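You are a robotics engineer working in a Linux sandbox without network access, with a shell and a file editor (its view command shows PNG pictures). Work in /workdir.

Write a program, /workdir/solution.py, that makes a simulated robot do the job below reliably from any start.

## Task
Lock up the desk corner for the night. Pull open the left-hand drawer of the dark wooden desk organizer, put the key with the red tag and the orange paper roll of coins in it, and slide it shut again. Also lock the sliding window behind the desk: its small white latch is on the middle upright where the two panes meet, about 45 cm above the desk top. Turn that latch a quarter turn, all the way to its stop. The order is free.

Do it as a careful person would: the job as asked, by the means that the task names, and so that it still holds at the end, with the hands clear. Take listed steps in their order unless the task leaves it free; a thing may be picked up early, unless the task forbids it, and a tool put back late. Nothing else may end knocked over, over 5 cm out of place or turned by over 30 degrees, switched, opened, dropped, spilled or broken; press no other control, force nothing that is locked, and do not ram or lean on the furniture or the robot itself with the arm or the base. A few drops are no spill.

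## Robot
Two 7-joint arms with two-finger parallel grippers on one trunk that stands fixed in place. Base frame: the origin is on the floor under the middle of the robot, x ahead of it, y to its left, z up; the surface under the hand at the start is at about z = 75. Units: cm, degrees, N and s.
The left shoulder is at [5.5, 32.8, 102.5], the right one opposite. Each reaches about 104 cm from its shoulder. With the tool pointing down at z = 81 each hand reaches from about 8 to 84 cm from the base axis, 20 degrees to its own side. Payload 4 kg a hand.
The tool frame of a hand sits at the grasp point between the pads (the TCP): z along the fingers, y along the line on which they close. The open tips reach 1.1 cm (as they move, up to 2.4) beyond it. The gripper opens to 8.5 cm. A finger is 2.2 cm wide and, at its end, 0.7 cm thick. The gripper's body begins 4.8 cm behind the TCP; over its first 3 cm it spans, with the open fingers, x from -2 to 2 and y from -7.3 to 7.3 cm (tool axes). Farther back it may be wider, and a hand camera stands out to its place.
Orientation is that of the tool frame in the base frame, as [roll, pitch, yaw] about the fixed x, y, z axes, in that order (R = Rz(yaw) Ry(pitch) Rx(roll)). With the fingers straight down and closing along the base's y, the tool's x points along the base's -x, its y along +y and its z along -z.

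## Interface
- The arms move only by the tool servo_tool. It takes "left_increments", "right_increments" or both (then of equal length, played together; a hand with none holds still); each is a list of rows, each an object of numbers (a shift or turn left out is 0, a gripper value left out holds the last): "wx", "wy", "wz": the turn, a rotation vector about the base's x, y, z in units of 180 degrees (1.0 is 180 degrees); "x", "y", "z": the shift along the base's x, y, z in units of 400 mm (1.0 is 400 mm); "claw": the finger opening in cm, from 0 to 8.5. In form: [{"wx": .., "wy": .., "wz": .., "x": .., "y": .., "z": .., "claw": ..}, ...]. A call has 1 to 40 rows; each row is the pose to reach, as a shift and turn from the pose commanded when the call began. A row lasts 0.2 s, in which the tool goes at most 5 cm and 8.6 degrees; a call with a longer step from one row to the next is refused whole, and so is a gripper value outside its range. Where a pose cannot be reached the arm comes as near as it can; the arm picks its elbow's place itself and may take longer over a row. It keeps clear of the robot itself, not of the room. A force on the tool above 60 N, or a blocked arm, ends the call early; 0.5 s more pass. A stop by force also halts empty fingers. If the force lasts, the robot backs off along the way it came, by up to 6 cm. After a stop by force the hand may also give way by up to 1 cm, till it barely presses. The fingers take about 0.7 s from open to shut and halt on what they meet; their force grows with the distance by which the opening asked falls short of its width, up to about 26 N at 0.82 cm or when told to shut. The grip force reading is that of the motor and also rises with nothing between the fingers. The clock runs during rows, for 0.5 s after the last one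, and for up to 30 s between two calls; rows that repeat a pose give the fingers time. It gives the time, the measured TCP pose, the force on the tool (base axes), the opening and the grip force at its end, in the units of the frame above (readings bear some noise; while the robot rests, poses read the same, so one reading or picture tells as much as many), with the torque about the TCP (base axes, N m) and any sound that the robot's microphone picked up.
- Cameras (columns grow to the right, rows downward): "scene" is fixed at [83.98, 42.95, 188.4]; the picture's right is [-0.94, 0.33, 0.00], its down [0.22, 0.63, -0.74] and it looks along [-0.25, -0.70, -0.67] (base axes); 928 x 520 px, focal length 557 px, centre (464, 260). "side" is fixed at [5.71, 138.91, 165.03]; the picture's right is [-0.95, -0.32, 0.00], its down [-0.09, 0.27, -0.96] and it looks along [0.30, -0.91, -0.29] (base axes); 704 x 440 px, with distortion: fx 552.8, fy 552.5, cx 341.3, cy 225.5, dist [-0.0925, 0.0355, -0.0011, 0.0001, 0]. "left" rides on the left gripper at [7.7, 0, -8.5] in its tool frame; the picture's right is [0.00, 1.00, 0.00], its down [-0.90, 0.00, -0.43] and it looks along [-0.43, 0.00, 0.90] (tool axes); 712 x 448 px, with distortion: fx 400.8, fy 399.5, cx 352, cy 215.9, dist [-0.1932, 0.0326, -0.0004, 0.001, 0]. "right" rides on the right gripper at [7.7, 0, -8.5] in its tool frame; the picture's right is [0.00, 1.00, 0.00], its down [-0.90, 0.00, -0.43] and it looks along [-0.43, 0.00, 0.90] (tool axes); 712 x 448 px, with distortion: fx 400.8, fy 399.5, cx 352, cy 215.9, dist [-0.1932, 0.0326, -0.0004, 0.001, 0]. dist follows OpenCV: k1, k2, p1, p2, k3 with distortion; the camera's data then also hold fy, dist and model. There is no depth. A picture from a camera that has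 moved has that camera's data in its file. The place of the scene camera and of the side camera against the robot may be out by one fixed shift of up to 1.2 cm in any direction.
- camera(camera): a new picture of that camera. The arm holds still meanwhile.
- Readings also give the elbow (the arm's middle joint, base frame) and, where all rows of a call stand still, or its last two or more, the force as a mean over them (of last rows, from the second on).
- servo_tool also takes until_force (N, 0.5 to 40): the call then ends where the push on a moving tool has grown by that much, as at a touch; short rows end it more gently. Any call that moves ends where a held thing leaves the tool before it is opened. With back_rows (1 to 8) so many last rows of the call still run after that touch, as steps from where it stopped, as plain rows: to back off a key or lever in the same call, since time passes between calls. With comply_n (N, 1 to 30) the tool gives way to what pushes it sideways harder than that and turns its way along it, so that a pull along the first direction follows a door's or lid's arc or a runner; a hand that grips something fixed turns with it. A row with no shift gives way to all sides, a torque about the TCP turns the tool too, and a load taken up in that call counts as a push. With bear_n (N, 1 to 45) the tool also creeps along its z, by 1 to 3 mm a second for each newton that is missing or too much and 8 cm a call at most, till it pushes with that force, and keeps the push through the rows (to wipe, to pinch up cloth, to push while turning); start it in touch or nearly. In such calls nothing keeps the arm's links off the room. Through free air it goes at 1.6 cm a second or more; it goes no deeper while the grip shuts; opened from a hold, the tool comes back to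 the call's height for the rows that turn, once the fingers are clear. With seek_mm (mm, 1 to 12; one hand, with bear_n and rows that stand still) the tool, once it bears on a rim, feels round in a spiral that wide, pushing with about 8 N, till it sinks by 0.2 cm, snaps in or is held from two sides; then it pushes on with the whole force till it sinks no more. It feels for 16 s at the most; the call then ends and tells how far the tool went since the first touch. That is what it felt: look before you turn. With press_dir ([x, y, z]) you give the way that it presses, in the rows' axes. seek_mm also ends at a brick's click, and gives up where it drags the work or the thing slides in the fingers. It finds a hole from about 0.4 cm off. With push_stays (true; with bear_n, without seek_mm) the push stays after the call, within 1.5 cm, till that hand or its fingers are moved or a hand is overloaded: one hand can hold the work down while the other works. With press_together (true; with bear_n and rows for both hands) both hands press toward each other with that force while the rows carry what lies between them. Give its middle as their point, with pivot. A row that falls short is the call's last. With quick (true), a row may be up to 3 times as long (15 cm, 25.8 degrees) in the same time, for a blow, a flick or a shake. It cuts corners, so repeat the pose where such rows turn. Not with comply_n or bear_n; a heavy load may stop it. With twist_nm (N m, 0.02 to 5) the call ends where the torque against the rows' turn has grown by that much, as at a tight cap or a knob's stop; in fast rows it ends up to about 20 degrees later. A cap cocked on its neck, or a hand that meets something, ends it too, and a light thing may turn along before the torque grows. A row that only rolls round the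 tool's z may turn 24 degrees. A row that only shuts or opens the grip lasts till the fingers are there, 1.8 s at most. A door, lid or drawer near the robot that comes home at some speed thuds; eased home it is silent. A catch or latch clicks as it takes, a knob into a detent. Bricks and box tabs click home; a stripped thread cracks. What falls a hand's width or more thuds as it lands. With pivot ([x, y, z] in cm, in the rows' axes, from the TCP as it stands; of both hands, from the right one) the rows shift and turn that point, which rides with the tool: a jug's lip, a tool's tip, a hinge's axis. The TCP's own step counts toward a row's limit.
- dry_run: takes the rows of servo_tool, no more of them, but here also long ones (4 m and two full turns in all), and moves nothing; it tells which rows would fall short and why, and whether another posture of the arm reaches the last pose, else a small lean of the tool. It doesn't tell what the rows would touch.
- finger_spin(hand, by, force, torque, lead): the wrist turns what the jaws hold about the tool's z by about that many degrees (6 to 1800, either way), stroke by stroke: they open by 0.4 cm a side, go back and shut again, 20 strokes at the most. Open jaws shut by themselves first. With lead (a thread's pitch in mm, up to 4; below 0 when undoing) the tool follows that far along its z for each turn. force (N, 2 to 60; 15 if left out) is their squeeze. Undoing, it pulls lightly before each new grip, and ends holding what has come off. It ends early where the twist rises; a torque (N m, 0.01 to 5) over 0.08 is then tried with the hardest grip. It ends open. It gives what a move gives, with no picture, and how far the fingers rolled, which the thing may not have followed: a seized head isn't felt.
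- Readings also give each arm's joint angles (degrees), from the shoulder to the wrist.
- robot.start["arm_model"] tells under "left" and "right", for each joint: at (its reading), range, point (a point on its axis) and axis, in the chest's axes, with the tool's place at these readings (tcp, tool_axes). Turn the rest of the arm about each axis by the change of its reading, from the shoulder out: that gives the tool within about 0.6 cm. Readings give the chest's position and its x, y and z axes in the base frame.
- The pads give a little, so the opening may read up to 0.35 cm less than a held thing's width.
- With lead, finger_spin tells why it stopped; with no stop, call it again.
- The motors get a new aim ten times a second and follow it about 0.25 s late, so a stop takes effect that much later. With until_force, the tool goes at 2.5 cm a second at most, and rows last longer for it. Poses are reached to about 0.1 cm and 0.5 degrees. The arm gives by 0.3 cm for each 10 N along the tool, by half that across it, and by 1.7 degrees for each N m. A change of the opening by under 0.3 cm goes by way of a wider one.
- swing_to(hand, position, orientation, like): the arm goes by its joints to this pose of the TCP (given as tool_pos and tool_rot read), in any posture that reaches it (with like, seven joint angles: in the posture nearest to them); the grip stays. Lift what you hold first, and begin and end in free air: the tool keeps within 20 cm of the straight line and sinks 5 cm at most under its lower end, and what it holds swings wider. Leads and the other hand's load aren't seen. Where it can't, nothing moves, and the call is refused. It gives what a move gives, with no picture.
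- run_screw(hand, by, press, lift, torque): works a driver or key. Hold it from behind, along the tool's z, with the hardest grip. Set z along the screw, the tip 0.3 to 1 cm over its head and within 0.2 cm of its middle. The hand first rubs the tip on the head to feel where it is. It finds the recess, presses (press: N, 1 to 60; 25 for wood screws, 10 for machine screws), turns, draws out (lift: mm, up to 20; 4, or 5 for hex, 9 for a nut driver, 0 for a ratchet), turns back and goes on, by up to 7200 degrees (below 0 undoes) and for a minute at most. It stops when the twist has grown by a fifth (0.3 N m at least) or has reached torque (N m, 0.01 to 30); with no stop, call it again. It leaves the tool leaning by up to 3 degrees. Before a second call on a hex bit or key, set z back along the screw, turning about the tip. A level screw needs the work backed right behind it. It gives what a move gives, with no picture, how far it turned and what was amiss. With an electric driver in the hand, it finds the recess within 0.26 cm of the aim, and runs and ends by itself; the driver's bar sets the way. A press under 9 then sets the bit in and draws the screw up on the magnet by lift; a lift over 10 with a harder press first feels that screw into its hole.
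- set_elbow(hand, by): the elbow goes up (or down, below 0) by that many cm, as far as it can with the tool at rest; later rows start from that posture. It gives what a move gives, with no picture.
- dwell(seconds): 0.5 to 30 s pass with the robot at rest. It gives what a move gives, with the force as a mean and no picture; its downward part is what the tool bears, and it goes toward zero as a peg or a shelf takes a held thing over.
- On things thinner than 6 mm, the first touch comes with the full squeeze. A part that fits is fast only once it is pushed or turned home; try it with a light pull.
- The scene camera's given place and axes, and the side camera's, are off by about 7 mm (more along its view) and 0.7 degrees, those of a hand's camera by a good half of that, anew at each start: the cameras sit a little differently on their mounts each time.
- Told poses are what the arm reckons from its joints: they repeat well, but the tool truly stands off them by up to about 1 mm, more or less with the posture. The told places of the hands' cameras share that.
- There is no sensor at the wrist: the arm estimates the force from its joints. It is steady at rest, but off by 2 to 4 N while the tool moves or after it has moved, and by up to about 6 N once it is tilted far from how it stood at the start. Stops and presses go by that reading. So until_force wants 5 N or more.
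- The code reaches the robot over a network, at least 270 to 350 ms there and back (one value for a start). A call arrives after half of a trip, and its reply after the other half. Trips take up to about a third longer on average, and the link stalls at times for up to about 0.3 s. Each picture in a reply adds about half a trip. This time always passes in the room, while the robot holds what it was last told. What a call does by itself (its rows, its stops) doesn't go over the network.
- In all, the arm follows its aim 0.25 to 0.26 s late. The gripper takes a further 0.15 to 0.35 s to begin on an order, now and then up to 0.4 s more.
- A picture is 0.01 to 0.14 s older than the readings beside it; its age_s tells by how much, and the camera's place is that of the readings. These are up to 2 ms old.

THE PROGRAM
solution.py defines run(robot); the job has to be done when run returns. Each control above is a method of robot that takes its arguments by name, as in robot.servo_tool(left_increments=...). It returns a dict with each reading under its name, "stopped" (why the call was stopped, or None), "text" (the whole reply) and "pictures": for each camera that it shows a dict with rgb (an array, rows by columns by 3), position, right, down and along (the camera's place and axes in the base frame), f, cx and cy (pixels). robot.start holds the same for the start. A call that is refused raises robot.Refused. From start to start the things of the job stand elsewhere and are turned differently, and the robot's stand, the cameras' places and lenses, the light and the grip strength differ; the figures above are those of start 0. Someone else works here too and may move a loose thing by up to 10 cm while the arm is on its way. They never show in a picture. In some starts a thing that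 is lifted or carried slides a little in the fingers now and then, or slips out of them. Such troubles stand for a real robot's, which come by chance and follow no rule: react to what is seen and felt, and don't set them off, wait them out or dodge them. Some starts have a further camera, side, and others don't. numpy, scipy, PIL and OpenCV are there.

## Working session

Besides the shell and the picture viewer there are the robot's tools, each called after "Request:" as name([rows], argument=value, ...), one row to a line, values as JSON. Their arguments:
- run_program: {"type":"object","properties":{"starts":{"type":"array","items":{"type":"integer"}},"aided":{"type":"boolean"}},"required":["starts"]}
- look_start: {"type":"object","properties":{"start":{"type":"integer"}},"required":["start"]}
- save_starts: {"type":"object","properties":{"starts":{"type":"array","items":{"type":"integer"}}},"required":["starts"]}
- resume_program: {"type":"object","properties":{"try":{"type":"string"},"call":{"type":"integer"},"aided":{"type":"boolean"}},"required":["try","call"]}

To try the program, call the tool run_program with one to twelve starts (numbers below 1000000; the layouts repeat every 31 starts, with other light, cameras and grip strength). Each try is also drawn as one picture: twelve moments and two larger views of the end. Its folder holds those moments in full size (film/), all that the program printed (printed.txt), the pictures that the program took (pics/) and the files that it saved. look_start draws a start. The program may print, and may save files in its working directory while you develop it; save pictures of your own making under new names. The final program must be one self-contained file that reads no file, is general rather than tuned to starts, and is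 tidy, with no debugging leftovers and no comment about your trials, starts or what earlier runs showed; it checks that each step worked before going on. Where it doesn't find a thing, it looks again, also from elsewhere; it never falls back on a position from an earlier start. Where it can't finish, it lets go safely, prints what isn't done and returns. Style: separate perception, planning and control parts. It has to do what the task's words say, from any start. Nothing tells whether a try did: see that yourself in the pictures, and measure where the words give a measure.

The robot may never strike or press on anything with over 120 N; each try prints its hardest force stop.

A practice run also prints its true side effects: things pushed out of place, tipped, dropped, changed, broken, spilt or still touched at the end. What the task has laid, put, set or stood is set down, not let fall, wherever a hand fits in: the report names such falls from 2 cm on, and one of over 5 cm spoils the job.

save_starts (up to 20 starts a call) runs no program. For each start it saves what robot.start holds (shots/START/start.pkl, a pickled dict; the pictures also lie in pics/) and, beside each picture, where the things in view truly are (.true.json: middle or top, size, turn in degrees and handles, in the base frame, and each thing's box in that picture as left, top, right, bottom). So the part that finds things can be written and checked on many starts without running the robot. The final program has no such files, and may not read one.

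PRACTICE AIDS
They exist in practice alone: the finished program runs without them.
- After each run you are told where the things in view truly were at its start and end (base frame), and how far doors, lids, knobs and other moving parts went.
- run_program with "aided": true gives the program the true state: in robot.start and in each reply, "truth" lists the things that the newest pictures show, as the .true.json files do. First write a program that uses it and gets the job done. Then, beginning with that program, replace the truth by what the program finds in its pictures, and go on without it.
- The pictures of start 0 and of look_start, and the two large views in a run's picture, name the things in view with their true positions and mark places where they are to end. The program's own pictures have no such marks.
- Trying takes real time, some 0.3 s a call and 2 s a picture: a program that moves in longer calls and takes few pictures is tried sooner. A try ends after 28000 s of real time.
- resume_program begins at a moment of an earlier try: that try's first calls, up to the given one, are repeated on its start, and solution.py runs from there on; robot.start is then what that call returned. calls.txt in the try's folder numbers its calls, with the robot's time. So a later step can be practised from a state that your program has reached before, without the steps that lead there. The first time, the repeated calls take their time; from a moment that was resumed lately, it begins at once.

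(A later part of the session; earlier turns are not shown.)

```bash
cd /workdir && ls && ls runs && cat runs/010_start1/printed.txt | head -150
```

```text
build.sh
crops.py
dev
mont.py
pics
runs
shots
solution.py
src
start0
summ.py
tmp
002_start0
003_start0
004_start0
005_start0
006_start0
009_start1
010_start1
1 swing locate/prepare/swing t18 r [ 13.49   8.36 114.05] w 8.51 F [-0.2, -0.2, 0.3] q [-113  -28 -100   73  -22   93  140] ez 139 
2 servo locate/go t18 r [ 13.49   8.36 113.94] w 8.51 F [1.1, -1.3, -0.5] q [-113  -29 -100   73  -22   93  140] ez 139 
3 PIC right locate/look
    square_up (array([ 0.36, -0.06, 78.9 ]), 0.36)
4 servo locate/go t22 r [ 2.35  7.75 93.16] w 8.51 F [-0.3, -0.7, -0.2] q [-118  -50 -112   81  -36   69  138] ez 129 
5 PIC right locate/look
    square_up (array([ 0.36, -0.31, 78.9 ]), 0.36)
    find_knob (array([ 0.21,  0.11, 78.9 ]), 0.36)
6 servo open/see_knob/go t24 r [ 0.27  3.95 87.28] w 8.51 F [0.6, -1.0, -0.5] q [-120  -57 -114   81  -39   60  138] ez 125 
7 PIC right open/see_knob/look
    find_knob (array([ 0.16,  0.05, 78.9 ]), 0.36)
8 servo open/reach_front/go t26 r [ 0.16  2.92 83.27] w 3.05 F [0.6, -1.5, -0.6] q [-122  -60 -116   83  -42   55  140] ez 123 
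9 servo open/reach_front/feel t29 r [ 0.2   2.23 80.25] w 3.05 F [0.8, -1.8, -0.4] q [-124  -63 -118   84  -44   52  141] ez 121 
10 servo open/feel t33 r [ 0.13  0.8  80.34] w 3.05 F [-0.3, -0.9, 0.4] q [-126  -63 -119   82  -44   53  142] ez 121 stopped in row 15 (right hand): TOUCH
11 servo open t34 r [ 0.11  1.03 80.36] w 3.05 F [1.0, -0.9, -0.4] q [-126  -63 -119   82  -44   53  141] ez 121 
12 servo open/grip t35 r [ 0.11  0.99 80.35] w 1.2 F [3.2, -2.1, -0.5] q [-125  -63 -118   82  -43   53  141] ez 121 
13 servo open t40 r [ 0.11 11.82 80.34] w 1.2 F [5.0, 0.5, -0.2] q [-112  -62 -116   87  -42   54  132] ez 122 
14 servo open/leave_front/grip t42 r [ 0.22 11.91 80.34] w 2.97 F [2.3, -2.3, -0.5] q [-112  -62 -116   87  -42   54  132] ez 121 
15 servo open/leave_front/go t43 r [ 0.27 13.49 83.22] w 2.97 F [1.0, -0.5, -0.7] q [-109  -60 -114   86  -40   57  130] ez 123 
16 servo open/see_knob/go t45 r [ 0.27 14.72 87.34] w 8.51 F [1.0, -1.9, 0.0] q [-107  -57 -112   85  -37   62  128] ez 125 
17 PIC right open/see_knob/look
    find_knob (array([ 0.15,  0.05, 78.9 ]), 0.36)
18 servo stow/search/go t48 r [  1.16   1.93 101.55] w 8.51 F [-0.3, 0.0, 0.3] q [-142  -48 -120   55  -40   95  141] ez 130 
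19 PIC right stow/search/look
    sight the roll of coins None | true (array([12.76, -4.3 , 85.2 ]), 84.25, 22)
20 servo stow/search/go t50 r [ 0.17  9.72 99.51] w 8.51 F [-0.3, -1.0, 0.2] q [-120  -47 -112   69  -34   81  133] ez 131 
21 PIC right stow/search/look
    sight the roll of coins None | true (array([12.76, -4.3 , 85.2 ]), 84.25, 22)
22 servo stow/search/go t52 r [ 12.22  -1.28 101.61] w 8.51 F [-2.4, -1.6, 0.0] q [-140  -38 -115   76  -34   86  156] ez 135 
23 PIC right stow/search/look
    sight the roll of coins (array([12.92, -4.18, 85.25]), 84.24) | true (array([12.76, -4.3 , 85.2 ]), 84.25, 22)
24 servo stow/take/go t55 r [13.08 -4.23 91.61] w 8.51 F [-1.7, -0.1, 1.1] q [-144  -46 -118   84  -41   75  158] ez 131 
25 PIC right stow/take/look
    sight the roll of coins (array([12.93, -4.23, 85.25]), 83.97) | true (array([12.76, -4.3 , 85.2 ]), 84.25, 22)
26 servo stow/take/go t57 r [13.   -4.26 89.87] w 4.0 F [-0.5, -2.5, 0.5] q [-144  -47 -118   86  -43   72  159] ez 131 
27 servo stow/take/feel t62 r [13.01 -4.27 86.21] w 4.0 F [-0.7, -2.4, 0.6] q [-145  -50 -120   88  -45   68  161] ez 129 stopped in row 22 (right hand): TOUCH
28 servo stow/take t63 r [13.1  -4.22 86.73] w 4.0 F [-0.5, -0.4, 0.2] q [-145  -49 -120   88  -45   69  161] ez 129 
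29 servo stow/take/grip t65 r [13.04 -4.34 86.7 ] w 2.32 F [0.4, -1.1, 1.5] q [-145  -50 -120   88  -45   69  160] ez 129 
30 PIC right take/in_fingers/look
    in_fingers 0.10012779504429654 | true (array([-0.06,  0.09,  1.5 ]), 23)
31 servo stow/lay_in/go t67 r [13.07 -4.19 88.58] w 2.32 F [-0.5, -0.5, -0.9] q [-144  -48 -119   87  -44   71  159] ez 130 
32 servo stow/lay_in/go t69 r [ 4.61 -4.49 88.36] w 2.32 F [-1.0, -2.4, -0.4] q [-146  -54 -122   71  -45   77  154] ez 126 
33 PIC right lay_in/in_fingers/look
    in_fingers 0.1579833303861497 | true (array([-0.01,  0.06,  1.56]), 23)
34 servo stow/lay_in/go t71 r [ 4.71  3.57 88.48] w 2.32 F [0.3, -1.0, -0.9] q [-135  -51 -120   80  -44   74  151] ez 129 
35 servo stow/lay_in/feel t80 r [ 4.65  3.58 79.36] w 2.27 F [0.3, -0.1, -2.2] q [-136  -58 -125   85  -51   64  156] ez 125 stopped in row 40 (right hand): TOUCH
36 servo stow/lay_in/grip t82 r [ 4.7   3.65 79.37] w 3.64 F [-1.3, -0.4, 1.5] q [-136  -58 -125   86  -51   64  156] ez 125 
37 servo stow/lay_in/go t84 r [ 4.64  3.6  92.58] w 3.64 F [-0.3, 0.4, -0.8] q [-135  -48 -118   76  -42   79  149] ez 130 
38 servo stow/search/go t86 r [  1.2    1.78 101.55] w 8.51 F [-0.7, 0.2, 0.9] q [-141  -48 -118   55  -41   95  142] ez 130 
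39 PIC right stow/search/look
    sight the roll of coins (array([ 4.58,  3.61, 77.85]), 89.48) | true (array([ 4.38,  3.6 , 77.8 ]), 90.25, 23)
40 servo stow/search/go t88 r [  1.15   1.81 101.6 ] w 8.51 F [1.8, 0.1, 0.9] q [-141  -48 -118   55  -41   95  142] ez 130 
41 PIC right stow/search/look
    sight the key (array([-9.44, -7.35, 84.4 ]), 6.25) | true (array([-9.45, -7.7 , 84.4 ]), 1.25, 0)
42 servo take/prepare/withdraw t90 r [ 13.72   8.   113.96] w 8.51 F [-1.7, 0.2, 1.2] q [-126  -28 -109   68  -27  101  143] ez 139 
Trying again: the arm has no way to get there.
43 servo stow/let_go t92 r [ 13.71   7.98 113.97] w 8.51 F [0.5, 0.0, 0.9] q [-126  -28 -110   68  -27  101  143] ez 139 
44 servo stow/search/go t94 r [  1.12   1.8  101.56] w 8.51 F [-0.4, -2.5, -0.5] q [-141  -48 -118   55  -41   95  142] ez 130 
45 PIC right stow/search/look
    sight the key (array([-9.47, -7.33, 84.4 ]), 6.25) | true (array([-9.45, -7.7 , 84.4 ]), 1.25, 0)
46 servo take/prepare/withdraw t97 r [ 13.76   7.95 114.04] w 8.51 F [-0.8, -0.3, 0.3] q [-126  -28 -109   68  -27  101  143] ez 139 
Trying again: the arm has no way to get there.
47 servo stow/let_go t99 r [ 13.72   7.95 114.02] w 8.51 F [-2.5, 0.6, 1.1] q [-126  -28 -109   68  -27  101  143] ez 139 
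48 servo stow/search/go t101 r [  1.2    1.82 101.62] w 8.51 F [-0.4, -0.1, 0.7] q [-141  -48 -118   55  -41   96  142] ez 130 
49 PIC right stow/search/look
    sight the key (array([-9.59, -7.32, 84.4 ]), 6.25) | true (array([-9.45, -7.7 , 84.4 ]), 1.25, 0)
50 servo take/prepare/withdraw t104 r [ 13.69   8.   113.98] w 8.51 F [0.0, -1.2, -0.5] q [-126  -28 -109   68  -27  101  143] ez 139 
Trying again: the arm has no way to get there.
51 servo stow/let_go t105 r [ 13.64   8.   114.01] w 8.51 F [-0.4, -0.6, 0.3] q [-126  -28 -109   68  -27  101  143] ez 139 
52 servo stow/search/go t107 r [  1.2    1.77 101.6 ] w 8.51 F [-0.4, -1.2, -0.3] q [-141  -48 -118   55  -41   95  142] ez 130 
53 PIC right stow/search/look
    sight the key (array([-9.6 , -7.36, 84.4 ]), 6.25) | true (array([-9.45, -7.7 , 84.4 ]), 1.25, 0)
54 servo take/prepare/withdraw t110 r [ 13.62   8.02 113.97] w 8.51 F [-0.1, 0.6, -0.8] q [-126  -28 -109   68  -27  101  143] ez 139 
Trying again: the arm has no way to get there.
55 servo stow/let_go t112 r [ 13.63   7.97 113.98] w 8.51 F [-0.7, -0.6, -0.2] q [-126  -28 -109   68  -27  101  143] ez 139 
56 servo stow/search/go t114 r [  1.15   1.81 101.58] w 8.51 F [-1.3, -1.1, 1.1] q [-141  -48 -118   55  -41   95  142] ez 130 
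57 PIC right stow/search/look
    sight the key (array([-9.44, -7.36, 84.4 ]), 6.25) | true (array([-9.45, -7.7 , 84.4 ]), 1.25, 0)
58 servo take/prepare/withdraw t116 r [ 13.7    8.02 114.03] w 8.51 F [0.0, -1.8, 0.7] q [-126  -28 -109   68  -27  101  143] ez 139 
Trying again: the arm has no way to get there.
59 servo stow/let_go t118 r [ 13.71   8.   114.05] w 8.51 F [-0.2, -1.5, 1.3] q [-126  -28 -109   68  -27  101  143] ez 139 
60 servo stow/search/go t120 r [  1.14   1.75 101.57] w 8.51 F [-0.7, -2.1, 1.9] q [-142  -48 -118   55  -42   96  142] ez 130 
61 PIC right stow/search/look
    sight the key (array([-9.43, -7.34, 84.4 ]), 6.25) | true (array([-9.45, -7.7 , 84.4 ]), 1.25, 0)
62 servo take/prepare/withdraw t123 r [ 13.73   8.1  114.03] w 8.51 F [-0.7, -0.3, -0.7] q [-126  -28 -109   68  -27  101  143] ez 139 
Trying again: the arm has no way to get there.
63 servo stow/let_go t124 r [ 13.7    8.04 114.04] w 8.51 F [0.2, -2.6, 0.0] q [-126  -28 -109   68  -27  101  143] ez 139 
64 servo stow/search/go t126 r [  1.19   1.74 101.54] w 8.51 F [-0.6, -0.8, 0.6] q [-141  -48 -118   55  -41   95  142] ez 130 
65 PIC right stow/search/look
    sight the key (array([-9.56, -7.36, 84.4 ]), 6.25) | true (array([-9.45, -7.7 , 84.4 ]), 1.25, 0)
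A step failed: the key would not go in.
66 servo let_go t128 r [  1.22   1.78 101.57] w 8.51 F [-1.8, -1.8, 0.3] q [-141  -48 -118   56  -41   95  142] ez 130 
67 servo stow/search/go t129 r [  1.17   1.86 101.67] w 8.51 F [-1.4, -0.5, 0.0] q [-141  -48 -118   55  -41   95  142] ez 130 
68 PIC right stow/search/look
    sight the key (array([-9.47, -7.34, 84.4 ]), 6.25) | true (array([-9.45, -7.7 , 84.4 ]), 1.25, 0)
69 servo take/prepare/withdraw t132 r [ 13.65   7.95 113.9 ] w 8.51 F [-1.3, -1.6, -0.2] q [-126  -28 -109   68  -27  101  143] ez 139 
Trying again: the arm has no way to get there.
70 servo stow/let_go t133 r [ 13.64   7.89 113.9 ] w 8.51 F [1.0, 0.1, 1.0] q [-126  -28 -109   68  -27  101  143] ez 139 
71 servo stow/search/go t135 r [  1.1    1.84 101.65] w 8.51 F [-1.7, -1.5, 2.1] q [-141  -48 -118   55  -41   96  142] ez 130 
72 PIC right stow/search/look
    sight the key (array([-9.51, -7.36, 84.4 ]), 6.25) | true (array([-9.45, -7.7 , 84.4 ]), 1.25, 0)
73 servo take/prepare/withdraw t138 r [ 13.77   8.07 114.03] w 8.51 F [-0.5, -0.2, -0.9] q [-126  -28 -109   68  -27  101  143] ez 139 
Trying again: the arm has no way to get there.
74 servo stow/let_go t140 r [ 13.74   8.02 113.99] w 8.51 F [-0.7, -1.0, 0.6] q [-126  -28 -109   68  -27  101  143] ez 139 
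75 servo stow/search/go t142 r [  1.21   1.72 101.6 ] w 8.51 F [0.5, -2.0, 1.2] q [-141  -48 -118   55  -41   95  142] ez 130 
76 PIC right stow/search/look
    sight the key (array([-9.6 , -7.38, 84.4 ]), 6.25) | true (array([-9.45, -7.7 , 84.4 ]), 1.25, 0)
77 servo take/prepare/withdraw t144 r [ 13.64   8.05 114.03] w 8.51 F [0.5, -0.1, 0.4] q [-126  -28 -109   68  -27  100  143] ez 139 
Trying again: the arm has no way to get there.
78 servo stow/let_go t146 r [ 13.63   7.98 114.01] w 8.51 F [-0.4, -0.9, 0.5] q [-126  -28 -109   68  -27  101  143] ez 139 
79 servo stow/search/go t148 r [  1.17   1.81 101.56] w 8.51 F [0.7, -0.2, 0.0] q [-141  -48 -118   55  -41   96  142] ez 130 
80 PIC right stow/search/look
    sight the key (array([-9.43, -7.36, 84.4 ]), 6.25) | true (array([-9.45, -7.7 , 84.4 ]), 1.25, 0)
81 servo take/prepare/withdraw t151 r [ 13.66   8.1  114.04] w 8.51 F [0.9, 0.5, 0.9] q [-126  -28 -109   68  -27  101  143] ez 139 
Trying again: the arm has no way to get there.
82 servo stow/let_go t153 r [ 13.72   8.01 114.04] w 8.51 F [0.3, -1.2, 1.5] q [-126  -28 -109   68  -27  101  143] ez 139 
83 servo stow/search/go t155 r [  1.18   1.79 101.59] w 8.51 F [0.4, -1.7, 0.2] q [-141  -48 -118   55  -42   96  142] ez 130 
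84 PIC right stow/search/look
    sight the key (array([-9.56, -7.37, 84.4 ]), 6.25) | true (array([-9.45, -7.7 , 84.4 ]), 1.25, 0)
85 servo take/prepare/withdraw t158 r [ 13.7    8.09 114.  ] w 8.51 F [-1.2, -1.3, 0.6] q [-126  -28 -109   68  -27  101  143] ez 139 
Trying again: the arm has no way to get there.
86 servo stow/let_go t159 r [ 13.63   8.03 113.98] w 8.51 F [-1.2, -1.4, 1.1] q [-126  -28 -109   68  -27  101  143] ez 139 
87 servo stow/search/go t161 r [  1.21   1.76 101.6 ] w 8.51 F [-0.5, -0.4, 1.0] q [-141  -48 -118   55  -41   95  142] ez 130 
88 PIC right stow/search/look
    sight the key (array([-9.56, -7.35, 84.4 ]), 6.25) | true (array([-9.45, -7.7 , 84.4 ]), 1.25, 0)
89 servo take/prepare/withdraw t164 r [ 13.68   8.03 114.05] w 8.51 F [-0.2, -0.9, 0.3] q [-126  -28 -109   68  -27  101  143] ez 139 
Trying again: the arm has no way to get there.
90 servo stow/let_go t166 r [ 13.66   7.98 114.04] w 8.51 F [0.3, -1.0, -0.5] q [-126  -28 -109   68  -27  101  143] ez 139 
91 servo stow/search/go t168 r [  1.17   1.78 101.58] w 8.51 F [-0.7, -2.1, 0.7] q [-141  -48 -118   55  -42   95  142] ez 130 
92 PIC right stow/search/look
    sight the key (array([-9.64, -7.36, 84.4 ]), 5.25) | true (array([-9.45, -7.7 , 84.4 ]), 1.25, 0)
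A step failed: the key would not go in.
93 servo let_go t170 r [  1.2    1.82 101.61] w 8.51 F [-1.2, -2.1, 1.1] q [-141  -48 -118   56  -42   95  142] ez 130 
94 servo shut/go t172 r [ 0.2  14.81 87.3 ] w 8.51 F [-0.6, -1.5, 0.5] q [-106  -58 -110   84  -40   63  130] ez 124 
95 servo shut/reach_front/go t174 r [ 0.28 13.85 83.26] w 3.0 F [0.3, -0.3, -0.2] q [-108  -61 -112   86  -42   58  131] ez 122 
96 servo shut/reach_front/feel t176 r [ 0.22 13.09 80.28] w 3.0 F [1.0, -0.8, 0.2] q [-110  -63 -115   88  -44   55  132] ez 121 
97 servo shut/feel t182 r [ 0.15  2.04 80.27] w 3.0 F [-0.6, -1.5, -0.7] q [-124  -64 -117   83  -45   54  141] ez 121 
98 servo shut/feel t186 r [ 0.16  0.77 80.3 ] w 3.05 F [-6.3, 4.1, 1.8] q [-125  -63 -118   82  -45   54  143] ez 121 
99 servo shut/leave_front/grip t187 r [ 0.16  0.76 80.3 ] w 3.05 F [-6.0, 3.8, 2.1] q [-125  -63 -118   82  -45   54  142] ez 121 
100 servo shut/leave_front/go t189 r [ 0.21  2.17 83.26] w 3.0 F [1.0, -1.0, 0.1] q [-123  -61 -115   82  -43   56  141] ez 122 
101 servo shut/see_knob/go t190 r [ 0.2   3.93 87.27] w 8.48 F [0.5, -0.6, 0.4] q [-120  -58 -113   81  -40   60  139] ez 124 
102 PIC right shut/see_knob/look
    find_knob (array([ 0.16,  0.05, 78.9 ]), 0.36)
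103 servo locate/withdraw/go t192 r [ 0.2   3.88 97.05] w 8.48 F [1.3, -0.8, 0.6] q [-120  -51 -108   73  -34   72  137] ez 128 
104 servo locate/withdraw t194 r [ 13.7    8.   113.99] w 8.48 F [0.6, 1.9, -0.7] q [-101  -31  -91   78  -18   84  138] ez 138 
105 swing locate/prepare/swing t204 r [  8.   -24.01 125.  ] w 8.48 F [2.5, -3.4, -2.7] q [  58   45   71   89 -112  -30   66] ez 132 
106 servo locate/go t205 r [  8.04 -24.05 124.97] w 8.48 F [3.4, -1.4, -1.6] q [  57   45   71   88 -113  -31   67] ez 132 
107 PIC right locate/look
108 servo locate/go t208 r [ 23.83 -23.97 124.95] w 8.48 F [4.7, -0.5, -3.6] q [ 66  34  88 114 -63 -23  24] ez 137 
109 PIC right locate/look
```

```bash
cd /workdir && cat src/a_head.py src/a2_dims.py src/b_view.py
```

```text
"""Lock up the desk corner: key and coin roll into the left drawer, drawer shut, window latched.

The file has four parts: geometry, perception, planning and control. Units are cm, degrees and N.
"""
import warnings
from collections import namedtuple
from itertools import combinations

import cv2
import numpy as np
from scipy import ndimage
from scipy.optimize import minimize
from scipy.spatial.transform import Rotation

# ======================================================================================
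# Geometry
# ======================================================================================

UP = np.array([0.0, 0.0, 1.0])
OPEN = 8.5
CAMERA_PLACE, CAMERA_SIGHT = np.array([7.7, 0.0, -8.5]), np.array([-0.43, 0.0, 0.9])


def unit(v):
    v = np.asarray(v, float)
    return v / np.linalg.norm(v)


def level(v):
    """The horizontal unit vector along v."""
    return unit([v[0], v[1], 0.0])


def heading(degrees):
    return np.array([np.cos(np.radians(degrees)), np.sin(np.radians(degrees)), 0.0])


def rotation(turn):
    """The matrix of a rotation vector in degrees."""
    return Rotation.from_rotvec(np.radians(turn)).as_matrix()


def spin(axis, degrees):
    return rotation(unit(axis) * degrees)


def turn_between(start, end):
    """Rotation vector, in degrees, that takes one orientation to another."""
    return np.degrees(Rotation.from_matrix(end @ start.T).as_rotvec())


def frame(z, x):
    """Tool orientation with the fingers along z and the camera towards x."""
    z = unit(z)
    x = unit(x - z * np.dot(x, z))
    return np.column_stack([x, np.cross(z, x), z])


def from_angles(angles):
    return Rotation.from_euler('xyz', angles, degrees=True).as_matrix()


def to_angles(orientation):
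    with warnings.catch_warnings():
        warnings.simplefilter('ignore')
        return Rotation.from_matrix(orientation).as_euler('xyz', degrees=True)


def tip_reach(opening):
    """How far the finger tips stand beyond the TCP: they swing forward as they close."""
    return 2.4 - 0.93 * (5.7 - np.sqrt(5.7 ** 2 - (opening / 2 - 0.5) ** 2))


def span(low, high, step):
    return np.arange(low, high + step / 2, step)


# The organizer. "Right" and "out" count from the tip of the shut left drawer's knob, as seen from the front.
DESK_HEIGHT, FLOOR_HEIGHT, KNOB_HEIGHT, LABEL_HEIGHT = 75.0, 76.6, 78.9, 80.95
WALL_HEIGHT, TOP_HEIGHT, RIM_HEIGHT = 82.5, 84.0, 84.7
TOP_LENGTH, TOP_DEPTH, LEFT_END = 63.5, 19.0, -15.5
TOP_EDGE, LABEL_OUT, FRONT_OUT, INSIDE_OUT = -0.65, -0.9, -1.05, -2.8
DRAWER_HALF, DRAWER_TRAVEL = 12.9, 11.0
# Heights that clear what stands on the organizer, and behind or beside it.
CLEAR_OF_TOP, CLEAR_OF_DESK = 94.0, 112.0
# The window's latch: a paddle that points left from the middle of the upright while it is open.
LATCH_HEIGHT, UPRIGHT_WIDTH = DESK_HEIGHT + 45, 4.2
PADDLE_STANDOFF, PADDLE_THICKNESS, PADDLE_DEPTH = 1.45, 0.9, 1.6

Pose = namedtuple('Pose', 'place tool')
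Sighting = namedtuple('Sighting', 'middle axis ground')


class Face:
    """A place on an upright face, with the ways out of it and to the right as seen from the front."""

    def __init__(self, origin, out):
        self.origin, self.out = np.asarray(origin, float), level(out)
        self.right = np.cross(UP, self.out)

    def at(self, right, out, height):
        return (self.origin + right * self.right + out * self.out) * [1, 1, 0] + height * UP

    def measure(self, points):
        """Right, out and height of points."""
        offsets = points - self.origin
        return offsets @ self.right, offsets @ self.out, points[..., 2]


# ======================================================================================
# Perception
# ======================================================================================

class View:
    """A picture with its camera model. `shift` corrects the camera's place, in its own axes."""

    def __init__(self, picture, shift=(0.0, 0.0, 0.0)):
        self.rgb = np.asarray(picture['rgb'], np.float32)
        self.focal = np.array([picture['f'], picture.get('fy', picture['f'])], float)
        self.centre = np.array([picture['cx'], picture['cy']], float)
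        self.lens = np.array(picture.get('dist', np.zeros(5)), float)
        axes = np.column_stack([picture['right'], picture['down'], picture['along']])
        self.axes = Rotation.from_matrix(axes).as_matrix()
        self.place = np.array(picture['position'], float) + self.axes @ np.asarray(shift, float)
        self.size = np.array(self.rgb.shape[1::-1])
        self.valid = np.ones(self.rgb.shape[:2], np.float32)

    def pixels(self, local):
        """Pixels of points given in the camera's axes; far outside where they can't be seen."""
        depth = np.maximum(local[..., 2], 1e-3)
        x, y = local[..., 0] / depth, local[..., 1] / depth
        square = x * x + y * y
        k1, k2, p1, p2, k3 = self.lens
        gain = 1 + square * (k1 + square * (k2 + square * k3))
        u = x * gain + 2 * p1 * x * y + p2 * (square + 2 * x * x)
        v = y * gain + p1 * (square + 2 * y * y) + 2 * p2 * x * y
        pixels = np.stack([u, v], -1) * self.focal + self.centre
        return np.where((square < 3.0)[..., None], pixels, -1e4)

    def project(self, points):
        return self.pixels((np.asarray(points, float) - self.place) @ self.axes)

    def sample(self, points):
        """Colours at a grid of points in the room, and which of them are in sight."""
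        pixels = self.project(points).astype(np.float32)
        colours = cv2.remap(self.rgb, pixels, None, cv2.INTER_LINEAR)
        return colours, cv2.remap(self.valid, pixels, None, cv2.INTER_LINEAR) > 0.99

    def plane(self, origin, across, down, columns, rows):
        """The picture as it lies on a plane."""
        return self.sample(origin + columns[None, :, None] * across + rows[:, None, None] * down)

    def slide(self, point, onto, normal):
        """Where the line of sight through a point meets a plane."""
        ray = point - self.place
        return self.place + ray * np.dot(onto - self.place, normal) / np.dot(ray, normal)

    def hide_fingers(self, tcp, tool, opening):
        """Marks the pixels that the hand's own fingers cover."""
        half, tip = opening / 2, tip_reach(opening)
        pad = [(x, half + y, z) for x in (-1.15, 1.15) for y in (-0.05, 0.8) for z in (tip + 0.05, tip - 4)]
        pad += [(x, half + 1.4, z) for x in (-0.9, 0.9) for z in (tip - 1.0, tip - 4)]
        link = [(x, y, z) for x in (-2, 2)
                for y, z in ((half + 0.5, tip - 3.6), (half + 3.4, tip - 4), (0.3, -6), (6.5, -6))]
        for side in (-1, 1):
            for corners in (pad, link):
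                points = tcp + (np.array(corners) * [1, side, 1]) @ tool.T
                local = (points - self.place) @ self.axes
                local[:, :2] = np.clip(local[:, :2], -1.2 * local[:, 2:], 1.2 * local[:, 2:])
                cv2.fillConvexPoly(self.valid, cv2.convexHull(self.pixels(local).astype(np.int32)), 0)


def pad_edges(opening):
    """Points on the edges of both finger pads that the hand's camera sees, with the edges' directions."""
    half, tip = opening / 2, tip_reach(opening)
    inner, outer, back, front = half + 0.17, half + 0.7, tip - 3.7, tip - 0.25
    edges = [((1.08, outer, back + 0.3), (1.08, outer, front - 0.2)),
             ((1.08, inner, back + 0.3), (1.08, inner, front - 0.2)),
             ((1.08, inner + 0.1, front), (1.08, outer - 0.1, front)),
             ((1.08, inner + 0.1, back), (1.08, outer - 0.1, back)),
             ((-1.08, half, back + 0.8), (-1.08, half, front - 0.5)),
             ((-0.6, half, tip), (0.7, half, tip))]
    steps = np.linspace(0, 1, 7)[:, None]
    points, directions = [], []
    for side in (-1, 1):
        for a, b in np.array(edges) * [1, side, 1]:
            points.append(a + (b - a) * steps)
            directions.append(np.tile(unit(b - a), (len(steps), 1)))
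    return np.vstack(points), np.vstack(directions)


def camera_shift(pictures, tcp, tool, opening):
    """How far the hand's camera sits from its told place, from where it sees the finger pads.

    The pictures are taken with the same opening; tcp and tool belong to the first of them."""
    view = View(pictures[0])
    points, directions = pad_edges(opening)
    local = (tcp + points @ tool.T - view.place) @ view.axes
    along = view.pixels(local + 0.1 * directions @ tool.T @ view.axes) - view.pixels(local)
    normals = along[:, ::-1] * [1, -1] / np.linalg.norm(along, axis=1, keepdims=True)
    logs = [np.log(np.asarray(picture['rgb'], np.float32) + 25) for picture in pictures]

    def fit_at(blur):
        slopes = []
        for image in logs:
            image = cv2.GaussianBlur(image, (0, 0), blur)
            slopes.append(np.stack([cv2.Scharr(image, -1, 1, 0), cv2.Scharr(image, -1, 0, 1)], -1) * blur / 32)
        slopes = np.concatenate(slopes, 2)

        def fit(shifts):
            pixels = np.clip(view.pixels(local - shifts[:, None]), 0, view.size - 1.01)
            (u, v), (du, dv) = np.moveaxis(pixels.astype(int), -1, 0), np.moveaxis(pixels % 1, -1, 0)
            du, dv = du[..., None, None], dv[..., None, None]
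            slope = ((slopes[v, u] * (1 - du) + slopes[v, u + 1] * du) * (1 - dv)
                     + (slopes[v + 1, u] * (1 - du) + slopes[v + 1, u + 1] * du) * dv)
            across = np.abs(np.einsum('spcd,pd->spc', slope, normals))
            lengthwise = np.abs(np.einsum('spcd,pd->spc', slope, normals[:, ::-1] * [1, -1]))
            return (np.sqrt(across + 0.01) - np.sqrt(lengthwise + 0.01)).mean((1, 2))
        return fit

    coarse, fine = fit_at(2.0), fit_at(1.0)
    steps = span(-1.0, 1.0, 0.1)
    grid = np.stack(np.meshgrid(steps, steps, steps[::2]), -1).reshape(-1, 3)
    scores = np.concatenate([coarse(part) for part in np.array_split(grid, 10)])
    results = [minimize(lambda s: -fine(s[None])[0], seed, method='Nelder-Mead',
                        options=dict(initial_simplex=seed + 0.05 * np.eye(4, 3), xatol=0.003, fatol=1e-4))
               for seed in grid[np.argsort(-scores)[:5]]]
    best = min(results, key=lambda result: result.fun)
    return best.x
```

```bash
cd /workdir && cat src/c_org.py
```

```text
def ramp(value, low, high):
    """0 at `low`, 1 at `high`, straight in between."""
    return np.clip((value - low) / (high - low), 0.0, 1.0)


def shares(colours):
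    """The red level, green as a share of red, and blue as a share of green."""
    red, green, blue = np.moveaxis(colours, -1, 0)
    return red, green / (red + 1), blue / (green + 1)


def dark_wood(colours):
    red, green, blue = shares(colours)
    return (ramp(red, 12, 24) * ramp(red, 90, 65) * ramp(green, 0.3, 0.4) * ramp(green, 0.7, 0.6)
            * ramp(blue, 0.38, 0.52) * ramp(blue, 1.1, 0.9))


def desk_top(colours):
    red, green, blue = shares(colours)
    return (ramp(red, 75, 115) * ramp(green, 0.58, 0.66) * ramp(green, 0.92, 0.84)
            * ramp(blue, 0.38, 0.46) * ramp(blue, 0.85, 0.75))


def organizer_guesses(views, count=3):
    """Likeliest places of the left drawer's knob, best first.

    The organizer is a dark top with free desk before it and at its left end."""
    steps = span(-120.0, 120.0, 1.0)
    wood, desk = np.zeros((2, len(steps), len(steps)), np.float32)
    for view in views:
        colours, seen = view.plane(UP * TOP_HEIGHT, heading(0), heading(90), steps, steps)
        wood += seen * (dark_wood(colours) - 0.25)
        colours, seen = view.plane(UP * DESK_HEIGHT, heading(0), heading(90), steps, steps)
        desk += seen * (desk_top(colours) - 0.25)
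    x, y = np.meshgrid(*[span(-50.0, 50.0, 1.0)] * 2)
    found = []
    for angle in range(0, 360, 2):
        out = heading(angle)
        right, ahead = y * out[0] - x * out[1], x * out[0] + y * out[1]
        beyond = np.maximum.reduce([-right, ahead, -TOP_DEPTH - ahead])
        top = np.where(beyond < 0, 1.0, np.where(beyond < 5, -1.0, 0.0)) * (right < TOP_LENGTH / 2)
        free = ((right > -16) & (right < TOP_LENGTH / 2) & (ahead < 7) & (ahead > -TOP_DEPTH) & (beyond > 1))
        score = np.minimum(cv2.filter2D(wood, -1, top.astype(np.float32)),
                           cv2.filter2D(desk, -1, free.astype(np.float32)) * 2)
        faces_robot = steps[None, :] * out[0] + steps[:, None] * out[1] < -15
        _, best, _, (column, row) = cv2.minMaxLoc(score, faces_robot.astype(np.uint8))
        found.append((best, np.array([steps[column], steps[row], TOP_HEIGHT]), out))
    guesses = []
    for _, corner, out in sorted(found, key=lambda entry: -entry[0]):
        guess = Face(Face(corner, out).at(-LEFT_END, -TOP_EDGE, KNOB_HEIGHT), out)
        if all(np.linalg.norm(guess.origin - other.origin) > 12 or guess.out @ other.out < 0.8
               for other in guesses):
            guesses.append(guess)
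    return guesses[:count]


def brightness(colours):
    return np.log(colours.mean(-1) + 12)


def square_up(view, guess):
    """The guess, set square to the line on which the organizer's front meets the desk, or None."""
    rights, outs = span(-12.0, 36.0, 0.4), span(-8.0, 6.0, 0.1)
    best = (0.0, None)
    for angle in span(-16.0, 16.0, 0.25):
        face = Face(guess.origin, spin(UP, angle) @ guess.out)
        colours, seen = view.plane(face.at(0, 0, DESK_HEIGHT), face.right, face.out, rights, outs)
        pale = ramp(colours[..., 1], 45, 95)
        step = np.maximum(pale[6:] - pale[:-6], 0) * (seen[6:] & seen[:-6])
        profile = ndimage.uniform_filter1d(step.mean(1), 5)
        if profile.max() > best[0]:
            best = (profile.max(), Face(face.at(0, outs[profile.argmax() + 3] - FRONT_OUT, KNOB_HEIGHT), face.out))
    return best[1] if best[0] > 0.3 else None


def find_knob(view, guess, reach):
    """The knob near the guess, found by the white label in its black holder above it, or None."""
    step = 0.05
    x, z = np.meshgrid(span(-2.6, 2.6, step), span(-1.2, 2.2, step))
    pattern = np.full(x.shape, 0.3, np.float32)
    pattern[(np.abs(x) < 2.2) & (z > -1.1) & (z < 0.8) | (np.abs(x) < 0.6) & (z > 1.0)] = 0.0
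    pattern[(np.abs(x) < 1.73) & (np.abs(z) < 0.56)] = 1.0
    rights, downs = span(-reach - 2.6, reach + 2.6, step), span(-3.7, 4.7, step)
    label = guess.at(0, LABEL_OUT, LABEL_HEIGHT)
    colours, _ = view.plane(label, guess.right, -UP, rights, downs)
    match = cv2.matchTemplate(brightness(colours), cv2.GaussianBlur(pattern, (0, 0), 1.5), cv2.TM_CCOEFF_NORMED)
    _, score, _, (column, row) = cv2.minMaxLoc(match)
    if score < 0.6:
        return None
    label = view.slide(label + (rights[column] + 2.6) * guess.right - (downs[row] + 1.2) * UP, label, UP)
    return Face(Face(label, guess.out).at(0, -LABEL_OUT, KNOB_HEIGHT), guess.out)


def patches(view, around, reach, shade, gap, least, most):
    """Middles of the patches of a shade on the level plane round a point, with areas between two limits.

    Gaps in a patch are bridged up to the given width."""
    step = 0.1
    steps = span(-reach, reach, step)
    colours, seen = view.plane(around, heading(0), heading(90), steps, steps)
    mask = ((shade(cv2.GaussianBlur(colours, (0, 0), 0.7)) > 0.5) & seen).astype(np.uint8)
    mask = cv2.morphologyEx(mask, cv2.MORPH_OPEN, cv2.getStructuringElement(cv2.MORPH_CROSS, (3, 3)))
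    size = 2 * round(gap / step / 2) + 1
    mask = cv2.morphologyEx(mask, cv2.MORPH_CLOSE, cv2.getStructuringElement(cv2.MORPH_ELLIPSE, (size, size)))
    middles = []
    for outline in cv2.findContours(mask, cv2.RETR_EXTERNAL, cv2.CHAIN_APPROX_NONE)[0]:
        moments = cv2.moments(cv2.convexHull(outline))
        if least < moments['m00'] * step ** 2 < most:
            column, row = moments['m10'] / moments['m00'], moments['m01'] / moments['m00']
            middles.append(around + np.array([column * step - reach, row * step - reach, 0.0]))
    return middles


def band_orange(colours):
    red, green, blue = shares(colours)
    return ramp(red, 55, 85) * ramp(green, 0.18, 0.26) * ramp(green, 0.64, 0.54) * ramp(blue, 0.66, 0.54)


def tag_red(colours):
    red, green, blue = shares(colours)
    return ramp(red, 55, 85) * ramp(green, 0.46, 0.36) * ramp(blue, 0.3, 0.45)


def find_roll(view, around, reach):
    """Sightings of the coin roll on the level surface round a point: two orange bands on pale paper."""
    radius = 1.25
    bands = patches(view, around + UP * radius, reach, band_orange, 0.2, 0.6, 6.0)
    found = []
    for first, second in combinations(bands, 2):
        if not 4.3 < np.linalg.norm(second - first) < 5.7:
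            continue
        axis = unit(second - first)
        along = np.array([-1.3, -0.8, 0.0, 0.8, 1.3, -2.45, 2.45])
        colours, _ = view.plane((first + second) / 2, axis, np.cross(UP, axis), along, span(-0.6, 0.6, 0.2))
        red, green, _ = shares(np.percentile(colours, 65, axis=0))
        paler = green[:5].min() - green[5:].max()
        if paler > 0.12 and red[:5].min() > 0.65 * red[5:].mean():
            middle = (first + second) / 2
            sight = middle - view.place
            across = np.linalg.norm(sight - axis * (sight @ axis))
            middle = middle - axis * 0.75 * radius * (sight @ axis) / across
            found.append((paler, Sighting(middle, axis, around[2])))
    return [sighting for _, sighting in sorted(found, key=lambda entry: -entry[0])]


def find_key(view, around, reach):
    """Sightings of the key on the level surface round a point; the axis runs from the red tag to the blade."""
    circle = np.radians(span(70, 290, 20))
    blade = [np.column_stack([span(2.3, 5.0, 0.3), np.full(10, side)]) for side in (0.0, -0.8, 0.8)]
    ring = [np.column_stack([radius * np.cos(circle) - 2.85, radius * np.sin(circle)]) for radius in (1.12, 0.7, 1.55)]
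    axes = np.array([heading(angle) for angle in range(360)])
    found = []
    for middle in patches(view, around + UP * 0.4, reach, tag_red, 2.0, 5.5, 17.0):
        def stands_out(lines):
            means = []
            for line in lines:
                points = middle + line[:, :1] * axes[:, None] + line[:, 1:] * np.cross(UP, axes)[:, None]
                colours, seen = view.sample(points)
                means.append(np.where(seen[..., None], np.log(colours + 12), np.nan))
            sides = np.nan_to_num([np.abs(means[0] - other).mean(-1) for other in means[1:]])
            return np.sort(sides.min(0), axis=1)[:, :-2].mean(1)

        score = ndimage.gaussian_filter1d(stands_out(blade) + 0.5 * stands_out(ring), 2.0, mode='wrap')
        if score.max() > 0.15:
            found.append((score.max(), Sighting(middle, axes[score.argmax()], around[2])))
    return [sighting for _, sighting in sorted(found, key=lambda entry: -entry[0])]


def warmth(colours):
    """Near 1 on the window's frame in the room's light, near 0 on the cold light outside."""
    return ramp(np.log((colours[..., 0] + 5) / (colours[..., 2] + 5)), -0.25, 0.2)


def bar_filter(profile, width, flank):
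    """How much a stretch of this width stands above both of its flanks."""
    mean = ndimage.uniform_filter1d(profile, width)
    sides = ndimage.uniform_filter1d(profile, flank)
    offset = (width + flank) // 2
    return mean - np.maximum(np.roll(sides, offset), np.roll(sides, -offset))


def find_upright(views, before):
    """The window's middle upright somewhere behind a place: a pale bar between two panes in all views."""
    rights, heights = span(-70.0, 70.0, 0.2), span(LATCH_HEIGHT - 8, LATCH_HEIGHT + 10, 0.5)
    best = (0.4, None)
    for out in span(-90.0, -12.0, 0.5):
        scores = []
        for view in views:
            colours, seen = view.plane(before.at(0, out, 0), before.right, UP, rights, heights)
            profile = np.where(seen, warmth(colours), 1.0).mean(0)
            scores.append(bar_filter(profile, 21, 15) * (seen.mean(0) > 0.7))
        score = np.mean(scores, 0) * (np.min(scores, 0) > 0.3)
        if score.max() > best[0]:
            best = (score.max(), Face(before.at(rights[score.argmax()], out, LATCH_HEIGHT), before.out))
    return best[1]


def square_to_rail(view, upright):
    """The upright's place, facing the way in which the lower edge of the panes comes out level."""
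    rights, heights = span(-32.0, 32.0, 0.5), span(LATCH_HEIGHT - 24, LATCH_HEIGHT - 8, 0.1)

    def sharpness(face):
        colours, seen = view.plane(face.at(0, 0, 0), face.right, UP, rights, heights)
        light = brightness(colours)
        return np.sum(((light[2:] - light[:-2]) * (seen[2:] & seen[:-2])).mean(1) ** 2)

    return max((Face(upright.origin, spin(UP, angle) @ upright.out) for angle in span(-15.0, 15.0, 0.5)),
               key=sharpness)


def centre_on_upright(view, upright):
    """The upright's middle from its two edges, in a view from straight before it, or None."""
    step = 0.02
    rights = span(-5.0, 5.0, step)
    colours, seen = view.plane(upright.origin, upright.right, UP, rights, span(-9.0, 3.0, 0.25))
    tint = np.log((colours[..., 0] + 5) / (colours[..., 2] + 5))
    if seen.all(1).sum() < 12:
        return None
    slope = ndimage.gaussian_filter1d(np.median(tint[seen.all(1)], axis=0), 3, order=1)
    left, right = rights[slope.argmax()], rights[slope.argmin()]
    if not 0.75 < (right - left) / UPRIGHT_WIDTH < 1.3:
        return None
    return Face(upright.origin + upright.right * (left + right) / 2, upright.out)


def find_paddle(view, upright, reach):
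    """The upright's middle at the height at which the open latch sticks out to its left, or None."""
    step = 0.02
    ups = span(-reach - 2, reach + 2, step)
    origin = upright.origin + upright.out * PADDLE_STANDOFF
    colours, seen = view.plane(origin, upright.right, UP, span(-3.4, -2.7, 0.1), ups)
    sight = origin - view.place
    width = PADDLE_THICKNESS + PADDLE_DEPTH * abs(sight[2] / (sight @ upright.out))
    score = bar_filter(np.where(seen, warmth(colours), 0.0).mean(1), int(width / step), int(0.6 / step))
    score = ndimage.gaussian_filter1d(score, 3) * (np.abs(ups) < reach)
    return Face(upright.origin + UP * ups[score.argmax()], upright.out) if score.max() > 0.35 else None
```

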